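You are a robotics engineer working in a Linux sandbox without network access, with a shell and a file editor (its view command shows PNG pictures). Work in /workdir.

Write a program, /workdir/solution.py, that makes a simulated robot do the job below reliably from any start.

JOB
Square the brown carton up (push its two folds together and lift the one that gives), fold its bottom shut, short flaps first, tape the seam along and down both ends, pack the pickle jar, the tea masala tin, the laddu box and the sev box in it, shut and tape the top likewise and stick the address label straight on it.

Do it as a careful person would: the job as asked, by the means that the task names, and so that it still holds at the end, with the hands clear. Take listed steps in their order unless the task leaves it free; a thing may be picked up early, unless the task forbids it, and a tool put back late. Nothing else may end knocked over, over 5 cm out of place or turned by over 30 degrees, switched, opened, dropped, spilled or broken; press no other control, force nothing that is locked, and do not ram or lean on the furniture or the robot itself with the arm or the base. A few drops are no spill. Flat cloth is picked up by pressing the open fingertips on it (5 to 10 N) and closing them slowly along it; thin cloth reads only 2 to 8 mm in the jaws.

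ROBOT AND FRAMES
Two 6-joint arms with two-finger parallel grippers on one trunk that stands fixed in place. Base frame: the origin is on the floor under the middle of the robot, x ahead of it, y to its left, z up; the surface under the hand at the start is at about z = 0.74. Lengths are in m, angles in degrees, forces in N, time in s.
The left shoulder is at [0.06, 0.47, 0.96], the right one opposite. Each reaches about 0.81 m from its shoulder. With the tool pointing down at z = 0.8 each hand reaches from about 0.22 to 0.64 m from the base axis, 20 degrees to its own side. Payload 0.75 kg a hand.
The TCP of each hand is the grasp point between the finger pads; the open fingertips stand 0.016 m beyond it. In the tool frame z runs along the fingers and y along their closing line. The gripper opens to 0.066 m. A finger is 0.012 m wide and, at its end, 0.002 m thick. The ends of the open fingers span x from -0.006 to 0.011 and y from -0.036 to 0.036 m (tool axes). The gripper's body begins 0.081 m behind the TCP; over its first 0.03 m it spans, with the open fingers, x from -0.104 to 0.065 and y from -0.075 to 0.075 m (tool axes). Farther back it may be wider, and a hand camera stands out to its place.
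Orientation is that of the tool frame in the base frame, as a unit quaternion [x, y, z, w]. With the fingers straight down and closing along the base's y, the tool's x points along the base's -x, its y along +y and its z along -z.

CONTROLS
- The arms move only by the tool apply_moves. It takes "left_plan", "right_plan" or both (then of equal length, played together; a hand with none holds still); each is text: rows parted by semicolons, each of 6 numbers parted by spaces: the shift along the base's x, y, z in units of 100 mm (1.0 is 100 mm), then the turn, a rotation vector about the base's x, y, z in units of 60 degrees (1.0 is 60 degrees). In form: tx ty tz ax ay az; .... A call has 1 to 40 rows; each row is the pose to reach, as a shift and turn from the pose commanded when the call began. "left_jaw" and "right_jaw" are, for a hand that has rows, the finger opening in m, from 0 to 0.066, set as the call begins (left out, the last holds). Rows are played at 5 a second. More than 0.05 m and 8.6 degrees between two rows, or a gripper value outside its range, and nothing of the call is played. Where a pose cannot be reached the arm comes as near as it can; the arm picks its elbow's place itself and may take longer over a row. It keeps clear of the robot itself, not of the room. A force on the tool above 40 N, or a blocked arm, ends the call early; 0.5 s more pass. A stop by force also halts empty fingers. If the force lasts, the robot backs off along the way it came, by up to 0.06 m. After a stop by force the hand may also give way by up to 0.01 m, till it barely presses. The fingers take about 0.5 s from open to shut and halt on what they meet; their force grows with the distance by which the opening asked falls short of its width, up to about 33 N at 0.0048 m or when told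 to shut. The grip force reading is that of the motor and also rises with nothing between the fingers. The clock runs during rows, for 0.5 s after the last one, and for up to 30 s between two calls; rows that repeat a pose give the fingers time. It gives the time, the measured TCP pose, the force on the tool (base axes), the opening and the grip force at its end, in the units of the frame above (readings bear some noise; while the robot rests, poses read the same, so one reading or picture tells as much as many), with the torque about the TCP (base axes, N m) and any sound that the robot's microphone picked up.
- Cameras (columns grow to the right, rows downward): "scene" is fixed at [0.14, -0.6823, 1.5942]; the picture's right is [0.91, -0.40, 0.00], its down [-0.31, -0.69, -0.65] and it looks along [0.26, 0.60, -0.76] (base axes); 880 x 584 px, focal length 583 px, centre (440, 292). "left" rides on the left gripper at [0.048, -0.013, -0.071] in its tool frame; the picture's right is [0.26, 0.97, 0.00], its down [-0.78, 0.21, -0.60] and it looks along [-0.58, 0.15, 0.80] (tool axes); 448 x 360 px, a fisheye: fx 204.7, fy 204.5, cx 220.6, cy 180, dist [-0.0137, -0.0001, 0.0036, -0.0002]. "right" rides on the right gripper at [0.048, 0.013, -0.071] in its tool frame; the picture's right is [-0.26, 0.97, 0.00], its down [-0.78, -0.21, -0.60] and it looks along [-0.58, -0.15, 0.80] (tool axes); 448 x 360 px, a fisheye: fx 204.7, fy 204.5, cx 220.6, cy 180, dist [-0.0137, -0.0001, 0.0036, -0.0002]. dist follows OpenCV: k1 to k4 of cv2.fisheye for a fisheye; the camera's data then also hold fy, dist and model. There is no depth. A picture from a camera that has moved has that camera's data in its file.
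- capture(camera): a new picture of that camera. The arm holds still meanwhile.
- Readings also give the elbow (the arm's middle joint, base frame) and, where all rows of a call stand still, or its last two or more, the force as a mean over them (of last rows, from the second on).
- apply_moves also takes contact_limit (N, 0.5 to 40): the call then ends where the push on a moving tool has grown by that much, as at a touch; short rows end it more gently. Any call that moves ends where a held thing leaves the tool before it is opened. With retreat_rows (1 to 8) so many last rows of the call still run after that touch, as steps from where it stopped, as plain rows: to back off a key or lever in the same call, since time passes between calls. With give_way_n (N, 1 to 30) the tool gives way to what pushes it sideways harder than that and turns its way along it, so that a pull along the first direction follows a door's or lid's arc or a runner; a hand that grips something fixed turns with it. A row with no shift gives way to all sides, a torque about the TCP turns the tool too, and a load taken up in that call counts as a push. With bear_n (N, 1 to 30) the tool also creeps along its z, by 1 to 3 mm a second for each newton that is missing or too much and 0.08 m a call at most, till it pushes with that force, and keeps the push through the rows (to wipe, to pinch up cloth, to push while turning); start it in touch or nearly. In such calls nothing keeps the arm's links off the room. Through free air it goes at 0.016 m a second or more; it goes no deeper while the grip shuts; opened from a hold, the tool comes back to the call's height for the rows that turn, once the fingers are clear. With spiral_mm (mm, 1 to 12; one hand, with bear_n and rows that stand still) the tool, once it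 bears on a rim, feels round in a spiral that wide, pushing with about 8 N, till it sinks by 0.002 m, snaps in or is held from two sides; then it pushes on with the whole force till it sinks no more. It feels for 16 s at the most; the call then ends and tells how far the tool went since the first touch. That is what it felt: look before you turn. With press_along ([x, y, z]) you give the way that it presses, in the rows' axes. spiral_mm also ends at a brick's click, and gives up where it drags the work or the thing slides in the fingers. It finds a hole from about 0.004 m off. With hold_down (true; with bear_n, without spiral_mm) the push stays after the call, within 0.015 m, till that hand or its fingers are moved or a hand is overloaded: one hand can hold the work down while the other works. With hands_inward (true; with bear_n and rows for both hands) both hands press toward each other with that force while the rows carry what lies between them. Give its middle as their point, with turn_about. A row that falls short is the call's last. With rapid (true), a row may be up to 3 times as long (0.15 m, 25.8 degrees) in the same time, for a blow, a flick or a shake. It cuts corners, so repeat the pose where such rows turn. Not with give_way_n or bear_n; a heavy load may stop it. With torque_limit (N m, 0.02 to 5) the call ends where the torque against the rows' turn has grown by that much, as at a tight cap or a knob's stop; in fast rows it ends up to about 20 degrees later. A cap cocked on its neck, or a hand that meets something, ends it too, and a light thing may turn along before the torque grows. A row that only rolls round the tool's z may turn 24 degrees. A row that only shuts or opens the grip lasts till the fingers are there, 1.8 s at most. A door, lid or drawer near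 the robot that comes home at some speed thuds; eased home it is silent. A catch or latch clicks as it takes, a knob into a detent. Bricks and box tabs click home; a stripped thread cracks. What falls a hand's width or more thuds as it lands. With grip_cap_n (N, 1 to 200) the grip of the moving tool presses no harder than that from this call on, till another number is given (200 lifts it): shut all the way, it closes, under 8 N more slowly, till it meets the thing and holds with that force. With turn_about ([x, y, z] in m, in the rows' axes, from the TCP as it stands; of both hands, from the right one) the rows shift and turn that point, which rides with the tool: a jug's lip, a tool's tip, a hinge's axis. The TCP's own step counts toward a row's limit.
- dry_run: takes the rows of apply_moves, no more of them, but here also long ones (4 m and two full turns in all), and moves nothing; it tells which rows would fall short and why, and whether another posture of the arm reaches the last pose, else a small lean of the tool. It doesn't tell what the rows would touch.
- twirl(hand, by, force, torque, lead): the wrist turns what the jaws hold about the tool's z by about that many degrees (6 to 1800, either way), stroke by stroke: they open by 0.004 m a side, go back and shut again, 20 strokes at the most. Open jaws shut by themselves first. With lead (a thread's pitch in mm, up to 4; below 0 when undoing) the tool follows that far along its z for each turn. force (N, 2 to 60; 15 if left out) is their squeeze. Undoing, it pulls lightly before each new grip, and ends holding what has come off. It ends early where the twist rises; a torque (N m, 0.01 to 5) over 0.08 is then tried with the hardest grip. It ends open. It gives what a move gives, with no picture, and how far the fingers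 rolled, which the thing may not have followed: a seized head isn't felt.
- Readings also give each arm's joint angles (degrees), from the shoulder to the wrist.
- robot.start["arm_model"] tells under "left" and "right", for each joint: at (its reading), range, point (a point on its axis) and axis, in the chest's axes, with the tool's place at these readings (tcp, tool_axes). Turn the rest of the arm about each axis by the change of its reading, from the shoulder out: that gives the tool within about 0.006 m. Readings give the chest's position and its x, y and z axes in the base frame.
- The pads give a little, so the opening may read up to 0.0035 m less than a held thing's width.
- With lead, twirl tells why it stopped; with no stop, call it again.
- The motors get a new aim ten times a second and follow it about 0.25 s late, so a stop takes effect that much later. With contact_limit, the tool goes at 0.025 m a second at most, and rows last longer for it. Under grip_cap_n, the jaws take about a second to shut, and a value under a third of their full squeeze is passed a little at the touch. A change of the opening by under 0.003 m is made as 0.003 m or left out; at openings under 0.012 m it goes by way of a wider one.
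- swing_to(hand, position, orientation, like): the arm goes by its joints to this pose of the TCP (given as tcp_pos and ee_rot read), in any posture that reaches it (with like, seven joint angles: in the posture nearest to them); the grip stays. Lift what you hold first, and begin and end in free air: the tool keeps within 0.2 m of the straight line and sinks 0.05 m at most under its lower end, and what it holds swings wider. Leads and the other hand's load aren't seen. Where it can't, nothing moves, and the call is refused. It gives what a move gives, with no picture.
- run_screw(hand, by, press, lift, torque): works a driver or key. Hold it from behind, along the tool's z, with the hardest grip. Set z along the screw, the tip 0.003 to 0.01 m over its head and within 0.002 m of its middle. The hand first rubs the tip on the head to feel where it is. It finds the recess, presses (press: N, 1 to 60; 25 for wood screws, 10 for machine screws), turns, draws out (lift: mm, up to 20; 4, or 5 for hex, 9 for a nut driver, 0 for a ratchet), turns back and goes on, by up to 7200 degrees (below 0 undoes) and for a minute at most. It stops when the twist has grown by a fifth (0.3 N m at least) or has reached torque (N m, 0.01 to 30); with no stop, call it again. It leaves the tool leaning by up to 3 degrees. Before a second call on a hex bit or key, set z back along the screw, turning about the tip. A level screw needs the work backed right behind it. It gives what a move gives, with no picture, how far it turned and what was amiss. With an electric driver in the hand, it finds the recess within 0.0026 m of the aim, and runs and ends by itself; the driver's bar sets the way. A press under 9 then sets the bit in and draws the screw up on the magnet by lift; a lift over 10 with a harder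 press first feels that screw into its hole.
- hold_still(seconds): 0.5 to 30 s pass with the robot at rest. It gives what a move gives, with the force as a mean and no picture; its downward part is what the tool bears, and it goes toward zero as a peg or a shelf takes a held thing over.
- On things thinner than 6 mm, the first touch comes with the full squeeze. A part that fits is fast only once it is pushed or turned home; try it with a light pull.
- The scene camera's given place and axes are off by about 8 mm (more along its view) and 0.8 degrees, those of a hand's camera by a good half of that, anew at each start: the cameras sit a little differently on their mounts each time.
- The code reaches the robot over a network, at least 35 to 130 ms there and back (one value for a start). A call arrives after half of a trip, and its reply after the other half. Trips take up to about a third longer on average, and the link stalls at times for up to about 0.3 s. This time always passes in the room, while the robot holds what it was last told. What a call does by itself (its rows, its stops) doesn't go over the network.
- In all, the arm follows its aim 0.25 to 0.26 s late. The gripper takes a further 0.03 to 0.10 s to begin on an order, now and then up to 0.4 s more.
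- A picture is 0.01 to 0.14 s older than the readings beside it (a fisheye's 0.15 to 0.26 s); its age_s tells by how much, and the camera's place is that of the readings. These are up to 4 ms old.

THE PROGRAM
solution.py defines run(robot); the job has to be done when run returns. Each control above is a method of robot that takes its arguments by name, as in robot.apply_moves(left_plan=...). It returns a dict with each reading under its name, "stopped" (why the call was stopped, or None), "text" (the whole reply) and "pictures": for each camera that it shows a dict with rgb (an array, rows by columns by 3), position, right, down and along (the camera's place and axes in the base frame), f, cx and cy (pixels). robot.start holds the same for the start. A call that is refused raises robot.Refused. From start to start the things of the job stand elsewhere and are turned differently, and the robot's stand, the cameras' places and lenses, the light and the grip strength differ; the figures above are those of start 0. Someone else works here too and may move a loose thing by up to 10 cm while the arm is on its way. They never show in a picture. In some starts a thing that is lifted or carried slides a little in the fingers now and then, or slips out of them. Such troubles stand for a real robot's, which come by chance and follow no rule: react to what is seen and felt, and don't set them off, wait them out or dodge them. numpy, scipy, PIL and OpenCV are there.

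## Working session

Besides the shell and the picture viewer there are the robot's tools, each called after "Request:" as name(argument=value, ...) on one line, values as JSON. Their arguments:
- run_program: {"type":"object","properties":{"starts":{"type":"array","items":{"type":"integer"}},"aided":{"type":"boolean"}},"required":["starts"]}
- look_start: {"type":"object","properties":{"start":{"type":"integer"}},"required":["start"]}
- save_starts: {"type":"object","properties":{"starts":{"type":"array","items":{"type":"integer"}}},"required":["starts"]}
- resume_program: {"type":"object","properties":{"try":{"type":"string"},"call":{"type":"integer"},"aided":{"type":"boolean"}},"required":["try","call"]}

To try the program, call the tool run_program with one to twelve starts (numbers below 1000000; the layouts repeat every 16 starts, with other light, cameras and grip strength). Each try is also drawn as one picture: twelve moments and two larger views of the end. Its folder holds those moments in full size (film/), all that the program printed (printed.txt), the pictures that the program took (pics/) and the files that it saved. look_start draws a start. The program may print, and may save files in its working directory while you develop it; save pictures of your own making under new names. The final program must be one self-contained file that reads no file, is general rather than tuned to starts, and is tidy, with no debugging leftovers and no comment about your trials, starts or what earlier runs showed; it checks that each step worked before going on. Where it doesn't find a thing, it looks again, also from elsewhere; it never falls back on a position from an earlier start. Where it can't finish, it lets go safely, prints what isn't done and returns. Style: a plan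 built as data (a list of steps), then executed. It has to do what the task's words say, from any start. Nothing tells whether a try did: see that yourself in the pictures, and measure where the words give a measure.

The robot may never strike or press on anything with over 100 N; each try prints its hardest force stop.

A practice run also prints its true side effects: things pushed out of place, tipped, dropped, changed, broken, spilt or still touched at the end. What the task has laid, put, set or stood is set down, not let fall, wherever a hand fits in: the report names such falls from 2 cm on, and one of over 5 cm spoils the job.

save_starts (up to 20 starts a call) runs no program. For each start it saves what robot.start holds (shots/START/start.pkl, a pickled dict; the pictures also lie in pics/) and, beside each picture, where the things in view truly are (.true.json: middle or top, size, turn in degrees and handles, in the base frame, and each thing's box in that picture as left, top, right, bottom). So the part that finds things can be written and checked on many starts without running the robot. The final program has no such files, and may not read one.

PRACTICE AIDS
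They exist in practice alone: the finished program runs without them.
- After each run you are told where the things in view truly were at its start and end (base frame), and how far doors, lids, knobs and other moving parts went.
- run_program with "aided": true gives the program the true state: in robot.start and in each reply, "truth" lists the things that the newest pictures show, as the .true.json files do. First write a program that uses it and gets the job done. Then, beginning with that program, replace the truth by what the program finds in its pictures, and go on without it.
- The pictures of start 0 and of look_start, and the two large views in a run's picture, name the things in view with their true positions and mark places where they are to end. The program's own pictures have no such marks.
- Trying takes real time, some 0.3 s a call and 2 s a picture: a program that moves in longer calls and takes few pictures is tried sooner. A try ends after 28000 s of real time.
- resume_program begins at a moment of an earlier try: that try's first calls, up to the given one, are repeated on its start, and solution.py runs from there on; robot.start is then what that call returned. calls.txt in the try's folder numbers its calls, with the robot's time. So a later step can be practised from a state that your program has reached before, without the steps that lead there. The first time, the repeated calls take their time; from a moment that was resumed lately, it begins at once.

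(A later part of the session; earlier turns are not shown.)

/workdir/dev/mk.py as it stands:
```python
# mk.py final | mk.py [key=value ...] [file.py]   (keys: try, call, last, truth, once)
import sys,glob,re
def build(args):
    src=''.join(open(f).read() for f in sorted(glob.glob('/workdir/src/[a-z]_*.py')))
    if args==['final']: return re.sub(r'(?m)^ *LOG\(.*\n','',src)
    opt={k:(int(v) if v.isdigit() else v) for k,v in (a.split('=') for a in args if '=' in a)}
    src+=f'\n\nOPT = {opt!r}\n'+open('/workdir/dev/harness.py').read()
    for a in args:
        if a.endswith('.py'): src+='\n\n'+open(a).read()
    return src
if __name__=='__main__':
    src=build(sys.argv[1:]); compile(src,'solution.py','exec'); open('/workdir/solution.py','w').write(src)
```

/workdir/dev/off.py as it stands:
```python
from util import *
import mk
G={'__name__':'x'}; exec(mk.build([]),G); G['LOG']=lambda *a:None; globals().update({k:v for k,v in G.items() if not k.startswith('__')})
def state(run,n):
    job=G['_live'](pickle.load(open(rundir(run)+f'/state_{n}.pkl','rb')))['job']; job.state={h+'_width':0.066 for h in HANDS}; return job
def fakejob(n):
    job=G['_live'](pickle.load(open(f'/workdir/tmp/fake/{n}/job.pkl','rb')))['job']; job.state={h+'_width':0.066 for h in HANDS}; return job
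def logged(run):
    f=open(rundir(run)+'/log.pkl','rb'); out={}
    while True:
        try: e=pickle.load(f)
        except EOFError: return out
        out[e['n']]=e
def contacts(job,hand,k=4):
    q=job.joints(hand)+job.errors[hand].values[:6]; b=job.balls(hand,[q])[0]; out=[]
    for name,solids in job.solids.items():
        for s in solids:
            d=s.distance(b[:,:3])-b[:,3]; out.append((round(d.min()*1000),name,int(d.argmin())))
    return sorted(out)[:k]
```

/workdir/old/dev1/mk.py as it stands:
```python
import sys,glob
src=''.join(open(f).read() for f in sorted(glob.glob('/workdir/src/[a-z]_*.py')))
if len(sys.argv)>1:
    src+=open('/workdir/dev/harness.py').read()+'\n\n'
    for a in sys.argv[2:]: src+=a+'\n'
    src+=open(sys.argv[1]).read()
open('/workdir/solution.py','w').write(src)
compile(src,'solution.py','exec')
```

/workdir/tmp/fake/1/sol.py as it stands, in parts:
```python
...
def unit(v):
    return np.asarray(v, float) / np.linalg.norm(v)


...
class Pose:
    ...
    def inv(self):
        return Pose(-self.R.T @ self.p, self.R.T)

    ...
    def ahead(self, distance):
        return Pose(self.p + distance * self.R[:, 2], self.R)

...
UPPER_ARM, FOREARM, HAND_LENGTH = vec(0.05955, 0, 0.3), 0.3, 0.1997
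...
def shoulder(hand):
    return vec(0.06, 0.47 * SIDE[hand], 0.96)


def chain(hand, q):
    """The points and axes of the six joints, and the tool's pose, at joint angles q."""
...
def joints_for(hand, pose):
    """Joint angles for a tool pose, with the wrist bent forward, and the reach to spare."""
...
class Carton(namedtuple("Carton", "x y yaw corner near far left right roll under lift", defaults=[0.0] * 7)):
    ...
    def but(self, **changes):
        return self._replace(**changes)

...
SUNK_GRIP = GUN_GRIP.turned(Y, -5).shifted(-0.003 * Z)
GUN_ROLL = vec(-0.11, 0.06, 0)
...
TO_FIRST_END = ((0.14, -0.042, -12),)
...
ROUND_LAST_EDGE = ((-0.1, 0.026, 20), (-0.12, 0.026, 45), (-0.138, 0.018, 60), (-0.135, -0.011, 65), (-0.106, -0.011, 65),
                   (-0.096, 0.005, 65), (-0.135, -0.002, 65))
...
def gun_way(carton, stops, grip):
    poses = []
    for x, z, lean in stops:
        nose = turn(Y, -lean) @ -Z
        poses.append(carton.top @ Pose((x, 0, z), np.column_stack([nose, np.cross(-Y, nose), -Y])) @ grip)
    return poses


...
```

View /workdir/tmp/a.png

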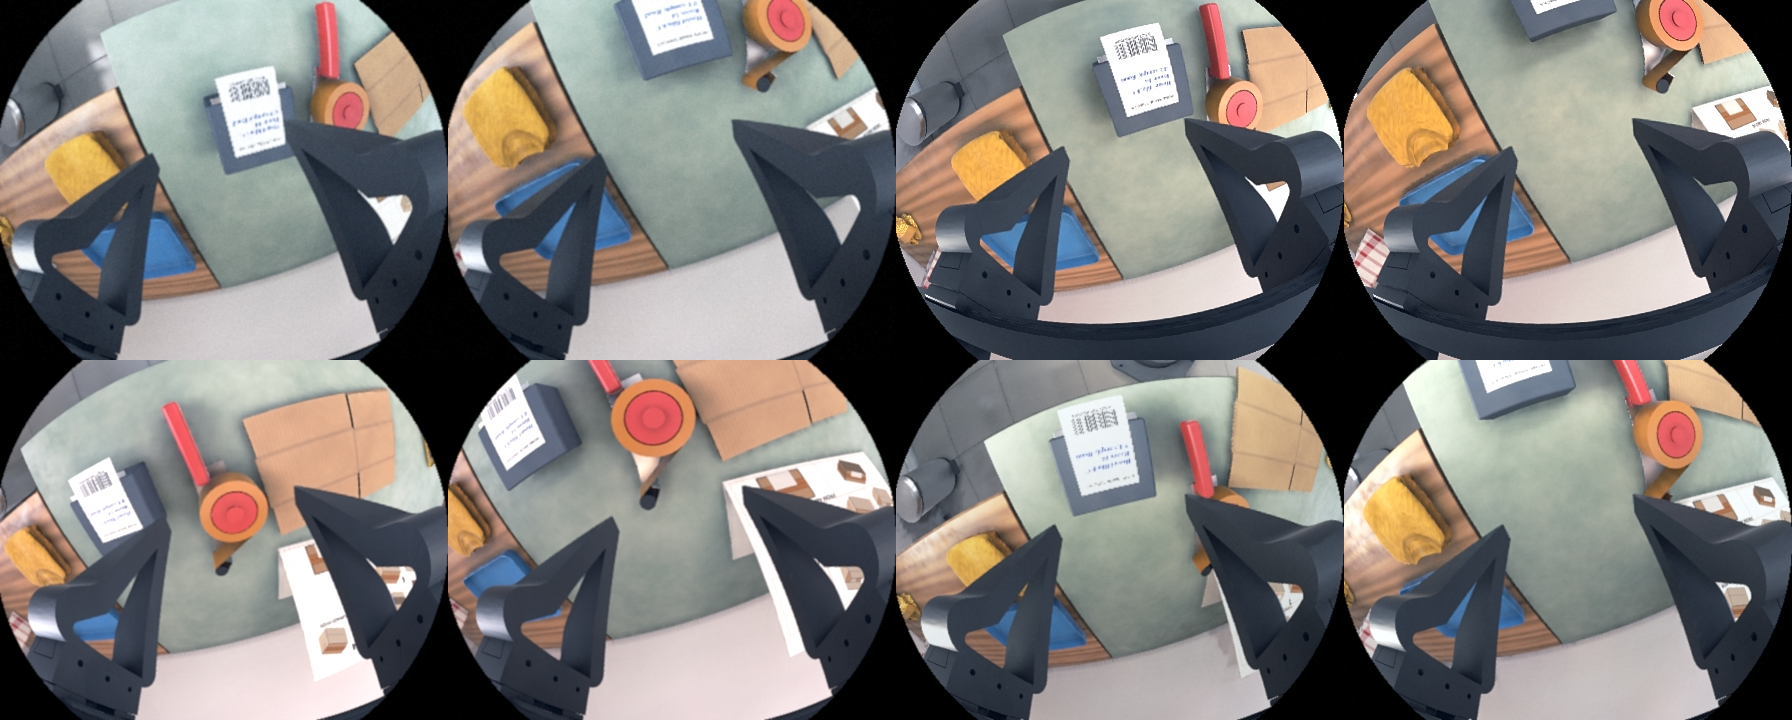

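```bash
cd /workdir/dev
cat > /tmp/t.py <<'E'
from off import *
def tq(p,grip=SUNK_GRIP):
    q=joints_for('right',p)[0]; pts,ax,T=chain('right',q); u=unit(np.cross(ax[1],Z)); r=lambda p:(p-pts[0])@u
    return 9.81*(0.79*r(pts[0]+0.68*(pts[2]-pts[0]))+0.32*r(pts[2]+0.35*(pts[3]-pts[2]))+0.41*r(pts[2]+0.83*(pts[3]-pts[2]))+0.115*r(pts[3]+0.04*T.R[:,2])+0.8*r(pts[3]+0.1*T.R[:,2])+0.45*r(p@grip.inv()@GUN_ROLL))
job=state('78_11',122); c=job.carton; A=[];B=[]
for x,y,yaw,under in product((0.345,0.375,0.405),(-0.07,-0.11,-0.14),(-28,-33,-38),(0,90)):
    for p in gun_way(c.but(x=x,y=y,yaw=yaw,under=under),TO_FIRST_END+ROUND_LAST_EDGE[2:4],SUNK_GRIP):
        if joints_for('right',p)[1]>0.02:
            A.append([np.linalg.norm((v-shoulder('right'))[:2]) for v in (p.ahead(-HAND_LENGTH).p,p@SUNK_GRIP.inv()@GUN_ROLL)]+[1]); B.append(tq(p))
A=np.array(A);B=np.array(B); k=np.linalg.lstsq(A,B,rcond=None)[0]; print(k,np.std(A@k-B))
l=A[:,:2]@(0.8,0.2); k=np.polyfit(B,l,1); print(np.polyval(k,[10,10.3,10.8,11,11.45]),np.std(np.polyval(k,B)-l))
E
PYTHONPATH=/workdir/dev:$PYTHONPATH python3 /tmp/t.py; for n in 0 6 13; do echo $n; grep -E "choose" ../tmp/fake/$n/log.txt | grep -v vantage | grep "<" | cut -c1-190; done
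```

```text
[16.0004  9.1585 -2.1658] 0.0746975028660484
[0.4807 0.4926 0.5125 0.5204 0.5383] 0.008248600293145078
0
  choose fold_long_flaps 0.0008 [((0.0177), (-68, 1, -0.088, 0.022), ''), ((0.0008), (24, 15, 1, -0.01), '<4 L0@2 ball38 far flap>')]
  choose pack left 0.0007 (0, 0, 180) <2 L1@1 ball11 left flap>
  choose pack left -0.0008 (0, 0, 180) <0 L1@1 ball11 left flap>
  choose pack left -0.0005 (180, 0, 180) <1 L1@1 ball3 right flap>
  choose fold_long_flaps -0.0006 [((0.0175), (-68, -1, -0.088, 0.022), ''), ((-0.0006), (24, 15, 1, -0.01), '<3 L0@2 ball20 near flap>')]
  choose take_label right 0.0148 (<sol.Pose object at 0x7f8426ef1c70>, -40, 30, True) 
  choose lay_label right 0.0173 [<sol.Pose object at 0x7f8426e28fb0>] 
6
  choose fold_long_flaps 0.0007 [((0.0175), (-68, -1, -0.088, 0.022), ''), ((0.0007), (24, 15, 1, -0.01), '<4 L0@2 ball38 far flap>')]
  choose pack left 0.0007 (0, 0, 180) <2 L1@1 ball11 left flap>
  choose pack left -0.0008 (0, 0, 180) <0 L1@1 ball11 left flap>
  choose pack left -0.0005 (180, 0, 180) <1 L1@1 ball3 right flap>
  choose fold_long_flaps -0.0006 [((0.0174), (-68, -1, -0.088, 0.022), ''), ((-0.0006), (24, 15, 1, -0.01), '<3 L0@2 ball20 near flap>')]
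  choose take_label right 0.0149 (<sol.Pose object at 0x7f8310c10cb0>, -40, 30, True) 
  choose lay_label right 0.0174 [<sol.Pose object at 0x7f8310c11130>] 
  choose smooth_label left -0.0046 ((-39.0), -40, 0, 0) <1 L0 joints [ 64.  42.  26. -36.  33.  33.]..[ 69.  67.  75. -20.  52.  55.]>
13
  choose carrying -0.0095 [((-0.0095), (30, 1, 0.03, 0.016), '<-4 L0@1 ball38 trunk>'), ((0.0015), (-40, -1, 0.015, 0.016), '')]
  choose carrying -0.0005 [((-0.0005), (50, 1, 0, 0.016), '<2 L0@1 ball4 far flap>'), ((0.0106), (-50, -1, 0.015, 0.007), '')]
  choose fold_long_flaps 0.0008 [((0.0177), (-68, 1, -0.088, 0.022), ''), ((0.0008), (24, 15, 1, -0.01), '<4 L0@2 ball38 far flap>')]
  choose pack left 0.0007 (0, 0, 180) <2 L1@1 ball11 left flap>
  choose pack left -0.0008 (345, 0, 180) <0 L1@1 ball11 left flap>
  choose pack left -0.0005 (180, 0, 180) <1 L1@1 ball3 right flap>
  choose fold_long_flaps -0.0006 [((0.0175), (-68, 1, -0.088, 0.022), ''), ((-0.0006), (24, 15, 1, -0.01), '<3 L0@2 ball20 near flap>')]
  choose take_label right 0.0147 (<sol.Pose object at 0x7fc9d68f9c70>, -45, 38, True) 
  choose lay_label right 0.0175 [<sol.Pose object at 0x7fc9d68fbf50>] 
```

```bash
cd /workdir; ls; wc -l src/*; ls old; ls runs | tail -20
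```

```text
dev
old
pics
runs
shots
solution.py
src
start0
tmp
   246 src/a_base.py
   111 src/b_arm.py
   286 src/c_rig.py
   150 src/d_sight.py
   134 src/e_flat.py
   123 src/f_carton.py
    78 src/g_things.py
   196 src/h_job.py
   266 src/i_square.py
   133 src/j_carry.py
   129 src/k_flaps.py
   200 src/l_tape.py
   205 src/m_pack.py
    86 src/z_plan.py
  2343 total
d_edges.py
dev1
dev2
src1
src2
src_075
src_076
src_077
src_079
077_start0
077_start12
077_start13
077_start14
077_start15
077_start2
077_start3
077_start4
077_start8
077_start9
078_start0
078_start10
078_start11
078_start12
078_start2
078_start3
078_start6
078_start7
079_start11
080_start11
```

```bash
cd /workdir; cp -r src old/src_080; cat src/a_base.py src/b_arm.py
```

```text
"""Squares up a flat carton, tapes its bottom, packs it, tapes its top and labels it."""
from collections import namedtuple
from contextlib import suppress
from functools import cached_property
from itertools import product

import cv2
import numpy as np
from scipy import ndimage
from scipy.optimize import least_squares
from scipy.spatial.transform import Rotation

TABLE = 0.74
X, Y, Z = np.eye(3)
HANDS = ("left", "right")


class Failure(Exception):
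    """Something did not work."""


class Slipped(Failure):
    """A held thing has left the hand."""


# ---------------------------------------------------------------- geometry

def vec(*values):
    return np.array(values, float)


def unit(v):
    return np.asarray(v, float) / np.linalg.norm(v)


def cos_sin(degrees):
    return np.cos(np.radians(degrees)), np.sin(np.radians(degrees))


def ramp(value, low, high):
    return np.clip((value - low) / (high - low), 0, 1)


def rotation(vector):
    return cv2.Rodrigues(np.array(vector, float))[0]


def turn(axis, degrees):
    return rotation(unit(axis) * np.radians(degrees))


def rotvec(matrix):
    return Rotation.from_matrix(matrix).as_rotvec()


def wrap(degrees, period=360.0):
    return (degrees + period / 2) % period - period / 2


def heading(v):
    return np.degrees(np.arctan2(v[1], v[0]))


class Pose:
    """A rigid frame: origin p and axes R (columns)."""

    def __init__(self, p=(0, 0, 0), R=None):
        self.p = np.array(p, float)
        self.R = np.eye(3) if R is None else np.array(R, float)

    def __matmul__(self, other):
        if isinstance(other, Pose):
            return Pose(self.p + self.R @ other.p, self.R @ other.R)
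        return np.asarray(other, float) @ self.R.T + self.p

    def inv(self):
        return Pose(-self.R.T @ self.p, self.R.T)

    def shifted(self, by):
        return Pose(self.p + by, self.R)

    def ahead(self, distance):
        return Pose(self.p + distance * self.R[:, 2], self.R)

    def turned(self, axis, degrees, about=None):
        about = self.p if about is None else about
        R = turn(axis, degrees)
        return Pose(about + R @ (self.p - about), R @ self.R)

    def nudged(self, six):
        return Pose(self.p + six[:3], rotation(six[3:6]) @ self.R)

    def to(self, other):
        return np.r_[other.p - self.p, rotvec(other.R @ self.R.T)]

    def gap(self, other):
        six = self.to(other)
        return np.linalg.norm(six[:3]), np.degrees(np.linalg.norm(six[3:]))


def flat_pose(x, y, yaw, z=TABLE):
    return Pose((x, y, z), turn(Z, yaw))


def tool(point, along, closing):
    """The tool frame at a point, its fingers along one direction and closing along another."""
    z = unit(along)
    y = unit(closing - np.dot(closing, z) * z)
    return Pose(point, np.column_stack([np.cross(y, z), y, z]))


class Solid:
    """A block, its edges along z rounded or not, and the colour by which it is known in pictures."""

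    SQUARE = np.array([(1, 1), (-1, 1), (-1, -1), (1, -1)])
    CIRCLE = 1.008 * np.column_stack(cos_sin(np.arange(9, 360, 18)))

    def __init__(self, pose, half, rounding=0.0, colour=None):
        self.pose, self.half, self.rounding, self.colour = pose, np.array(half, float), rounding, colour

    def placed(self, pose):
        return Solid(pose @ self.pose, self.half, self.rounding, self.colour)

    def ring(self):
        """The corners of its cross-section."""
        corners = (self.half[:2] - self.rounding) * self.SQUARE
        return np.repeat(corners, 5, 0) + self.rounding * self.CIRCLE if self.rounding else corners

    def corners(self):
        ring = self.ring()
        return self.pose @ np.column_stack([np.tile(ring, (2, 1)), np.repeat([-self.half[2], self.half[2]], len(ring))])

    def distance(self, points):
        out = np.abs((points - self.pose.p) @ self.pose.R) - self.half
        if self.rounding:
            out[..., :2] = np.linalg.norm(np.maximum(out[..., :2] + self.rounding, 0), axis=-1, keepdims=True) * (1, 0) - self.rounding
        return np.linalg.norm(np.maximum(out, 0), axis=-1) + np.minimum(out.max(-1), 0)

    def range(self, eye, rays):
        """How far each ray from the eye runs till it meets the solid."""
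        half = self.half - self.rounding * vec(0.15, 0.15, 0)
        start, along = self.pose.inv() @ eye, rays @ self.pose.R + 1e-12
        crossings = np.stack([-half - start, half - start])[:, None] / along
        enter, leave = crossings.min(0).max(-1), crossings.max(0).min(-1)
        return np.where((enter < leave) & (enter > 0), enter, np.inf)

    def outline(self, eye, pitch):
        """Marks, in the solid's own frame, along the edges that bound it as it is seen from the eye."""
        ring, height, eye = self.ring(), self.half[2], self.pose.inv() @ eye
        sides = np.roll(ring, -1, 0) - ring
        facing = ((eye[:2] - ring) * sides[:, ::-1]) @ (1, -1) > 0
        edges = [(vec(*corner, end * height), vec(*side, 0)) for end in (-1, 1)
                 for corner, side, seen in zip(ring, sides, facing) if seen != (end * eye[2] > height)]
        edges += [(vec(*corner, -height), 2 * height * Z) for corner in ring[facing != np.roll(facing, 1)]]
        marks = []
        for start, run in edges:
            length = np.linalg.norm(run)
            count = int(length / pitch + 1) if length > 0.005 else 0
            marks += [(point, run / length, -point) for point in start + np.outer(np.arange(count) + 0.5, run) / max(count, 1)]
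        return np.array(marks).reshape(-1, 3, 3)


def block(middle, size, colour=None):
    return Solid(Pose(middle), np.array(size) / 2, colour=colour)


def drum(middle, radius, height, colour=None):
    return Solid(Pose(middle), (radius, radius, height / 2), radius, colour)


# ---------------------------------------------------------------- cameras

class View:
    """A picture with its lens and the pose of its camera."""

    def __init__(self, picture):
        self.rgb = np.asarray(picture["rgb"])
        axes = np.column_stack([picture["right"], picture["down"], picture["along"]])
        self.pose = Pose(picture["position"], Rotation.from_matrix(axes).as_matrix())
        self.focal = vec(picture["f"], picture.get("fy", picture["f"]))
        self.centre = vec(picture["cx"], picture["cy"]) - 0.5
        self.dist = np.asarray(picture["dist"]) if picture.get("model") == "fisheye" else None
        rim = cv2.morphologyEx((self.rgb.max(2) < 14).astype(np.uint8), cv2.MORPH_OPEN, np.ones((9, 9), np.uint8))
        self.hidden = cv2.dilate(np.pad(rim[1:-1, 1:-1], 1, constant_values=1), np.ones((7, 7), np.uint8))
        self.evidences = {}

    @cached_property
    def colours(self):
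        return colour_maps(self.rgb)

    @cached_property
    def murk(self):
        """Where the picture is too dark to tell card from anything else."""
        level = cv2.dilate(cv2.blur(self.rgb.max(2), (3, 3)), np.ones((7, 7), np.uint8))
        return (level < 0.4 * np.percentile(level[self.hidden == 0], 60)).astype(np.float32)

    def evidence(self, colour):
        """At half size: above 0 where the picture has that colour, below it where not, and about 0 where it is hidden."""
        if colour not in self.evidences:
            likeness = self.colours[colour]
            if colour in ("pink", "blue", "white"):
                likeness = np.maximum(likeness, filled(likeness > 0.4))
            unknown = (self.hidden > 0) | (self.rgb.min(2) > 250) & (likeness < 0.24)
            full = np.where(unknown, -0.1, np.clip(2.5 * likeness - 0.7, -0.7, 1)).astype(np.float32)
            self.evidences[colour] = cv2.resize(full, None, fx=0.5, fy=0.5, interpolation=cv2.INTER_AREA)
        return self.evidences[colour]

    def shows(self, pixels):
        return sample(self.hidden, pixels) == 0

    def hide(self, balls):
        """Marks the part of the picture that balls (x, y, z and radius) cover as hidden."""
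        for *middle, radius in balls:
            ray = middle - self.pose.p
            distance = np.linalg.norm(ray)
            if distance > 1.2 * radius and ray @ self.pose.R[:, 2] > 0:
                across = tool(middle, ray, np.cross(ray, vec(0.36, 0.48, 0.8)))
                rim = across @ np.column_stack([Solid.CIRCLE * radius / np.sqrt(1 - (radius / distance) ** 2), np.zeros(20)])
                cv2.fillPoly(self.hidden, [np.clip(self.project(rim), -3e3, 3e3).round().astype(np.int32)], 1)

    def _bend(self, angle):
        return angle * (1 + sum(k * angle ** (2 * i + 2) for i, k in enumerate(self.dist)))

    def project(self, points, pose=None):
        q = (pose or self.pose).inv() @ points
        if self.dist is None:
            return q[..., :2] / np.maximum(q[..., 2:], 1e-3) * self.focal + self.centre
        r = np.maximum(np.linalg.norm(q[..., :2], axis=-1, keepdims=True), 1e-9)
        angle = np.minimum(np.arctan2(r, q[..., 2:]), 1.7)
        return q[..., :2] / r * self._bend(angle) * self.focal + self.centre

    def rays(self, pixels):
        m = (np.asarray(pixels, float) - self.centre) / self.focal
        if self.dist is None:
            d = np.concatenate([m, np.ones_like(m[..., :1])], -1)
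        else:
            r = np.maximum(np.linalg.norm(m, axis=-1, keepdims=True), 1e-9)
            angle = r.copy()
            for _ in range(5):
                angle += r - self._bend(angle)
            d = np.concatenate([m / r * np.sin(angle), np.cos(angle)], -1)
        return (d / np.linalg.norm(d, axis=-1, keepdims=True)) @ self.pose.R.T

    def on_level(self, pixels, z):
        d = self.rays(pixels)
        return self.pose.p + d * (z - self.pose.p[2]) / np.minimum(d[..., 2:], -1e-3)


# ---------------------------------------------------------------- arms

UPPER_ARM, FOREARM, HAND_LENGTH = vec(0.05955, 0, 0.3), 0.3, 0.1997
JOINT_RANGE = np.array([[-175, 175], [-104, 70], [2, 178], [-175, 175], [-105, 126], [-175, 175]], float)
TOOL_AXES = np.column_stack([-Z, Y, X])
SIDE = {"left": 1.0, "right": -1.0}
HAND_CORNERS = np.array([(x, y, z) for x in (-0.104, 0.065) for y in (-0.075, 0.075) for z in (-0.081, -0.16)]
                        + [(0, -0.036, 0.016), (0, 0.036, 0.016)])


def other(hand):
    return HANDS[1 - HANDS.index(hand)]


def shoulder(hand):
    return vec(0.06, 0.47 * SIDE[hand], 0.96)


def chain(hand, q):
    """The points and axes of the six joints, and the tool's pose, at joint angles q."""
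    s = -SIDE[hand]
    R = turn(Z, s * q[0])
    axes = [s * Z, R[:, 1], R[:, 1]]
    R = R @ turn(Y, q[1])
    elbow = shoulder(hand) + R @ UPPER_ARM
    R = R @ turn(Y, q[2] - 90)
    wrist = elbow + FOREARM * R[:, 0]
    axes.append(s * R[:, 0])
    R = R @ turn(X, s * q[3])
    axes.append(R[:, 1])
    R = R @ turn(Y, q[4]) @ turn(X, s * q[5])
    axes.append(s * R[:, 0])
    points = np.array([shoulder(hand)] * 2 + [elbow] + [wrist] * 3)
    return points, np.array(axes), Pose(wrist + HAND_LENGTH * R[:, 0], R @ TOOL_AXES)


def joints_for(hand, pose):
    """Joint angles for a tool pose, with the wrist bent forward, and the reach to spare."""
    s = -SIDE[hand]
    d = pose.p - HAND_LENGTH * pose.R[:, 2] - shoulder(hand)
    upper = np.linalg.norm(UPPER_ARM)
    spare = upper + FOREARM - np.linalg.norm(d)
    span = min(np.linalg.norm(d), upper + FOREARM - 1e-6)
    lean = np.degrees(np.arctan2(UPPER_ARM[0], UPPER_ARM[2]))
    rise = np.degrees(np.arctan2(d[2], np.hypot(d[0], d[1])))
    at_shoulder = np.degrees(np.arccos((upper ** 2 + span ** 2 - FOREARM ** 2) / (2 * upper * span)))
    at_elbow = np.degrees(np.arccos((upper ** 2 + FOREARM ** 2 - span ** 2) / (2 * upper * FOREARM)))
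    arm = [s * heading(d), 90 - rise - at_shoulder - lean, 180 - at_elbow + lean]
    W = (turn(Z, heading(d)) @ turn(Y, arm[1] + arm[2] - 90)).T @ pose.R @ TOOL_AXES.T
    roll, twist = np.degrees(np.arctan2(W[1, 0], -W[2, 0])), np.degrees(np.arctan2(W[0, 1], W[0, 2]))
    bend = np.degrees(np.arccos(np.clip(W[0, 0], -1, 1)))
    return vec(*arm, s * roll, bend, s * twist), spare


def jacobian(hand, q, point=None):
    """How a point of the tool shifts and turns per degree of each joint."""
    points, axes, pose = chain(hand, q)
    return np.radians(np.c_[np.cross(axes, (pose.p if point is None else point) - points), axes].T)


class ArmErrors:
    """What lies between an arm's readings and the truth: the joints' zeros and the camera's seat."""

    SPREAD = np.r_[1.5, 0.4, 0.6, 3.0, 3.0, 4.0, [0.004] * 3, [0.008] * 3]

    def __init__(self, hand, values=None):
        self.hand = hand
        self.values = np.zeros(12) if values is None else values

    def true_pose(self, read, q):
        return chain(self.hand, q + self.values[:6])[2] @ chain(self.hand, q)[2].inv() @ read

    def read_pose(self, pose, q):
        return chain(self.hand, q - self.values[:6])[2] @ chain(self.hand, q)[2].inv() @ pose

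    def true_camera(self, read, q):
        nominal = chain(self.hand, q)[2]
        return chain(self.hand, q + self.values[:6])[2] @ (nominal.inv() @ read).nudged(self.values[6:])


# ---------------------------------------------------------------- room to move

FINGER_BALLS = [(0.002, 0.001, 0.012, 0.005)] + [
    (side * x, y, z, radius) for side in (-1, 1) for x, y, z, radius in
    ((0.005, 0.004, 0.0, 0.006), (0.01, 0.007, -0.017, 0.009), (0.016, 0.011, -0.04, 0.012), (0.014, 0.012, -0.063, 0.014))]
BODY_BALLS = ([(x, y, -0.098, 0.018) for x in (-0.012, 0.012) for y in (-0.058, -0.03, 0, 0.03, 0.058)]
              + [(0, y, -0.087, 0.011) for y in (-0.069, 0.069)]
              + [(0, 0, -0.125, 0.035), (0, 0, -0.16, 0.037), (0, 0, -0.2, 0.044)] + [(-0.045, 0, -0.125, 0.02)]
              + [(-0.081, y, z, 0.023) for y in (-0.008, 0.008) for z in (-0.104, -0.135)])
BEHIND_FINGERS = len(BODY_BALLS) + 11


def hand_balls(hand, width):
    """Balls (x, y, z and radius, in the tool's frame) that cover a hand; those of the fingers come first."""
    fingers = [(x, side * (y + width / 2), z, radius) for side in (-1, 1) for x, y, z, radius in FINGER_BALLS]
    return np.array(fingers + BODY_BALLS + [(0.05, -0.013 * SIDE[hand], z, 0.017) for z in (-0.083, -0.1)])


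def arm_balls(hand, q, on_tool):
    points, _, pose = chain(hand, q)
    links = [(*(points[0] + t * (points[2] - points[0])), 0.045) for t in (0.6, 0.8, 1.0)]
    links += [(*(points[2] + t * (points[3] - points[2])), 0.036) for t in np.arange(1, 7) / 7]
    return np.r_[np.c_[pose @ on_tool[:, :3], on_tool[:, 3]], links]


def apart(a, b):
    """The least gap between two sets of balls, or between each pair of two series of sets."""
    gaps = np.linalg.norm(a[..., :, None, :3] - b[..., None, :, :3], axis=-1) - a[..., :, None, 3] - b[..., None, :, 3]
    return gaps.min((-1, -2))
```

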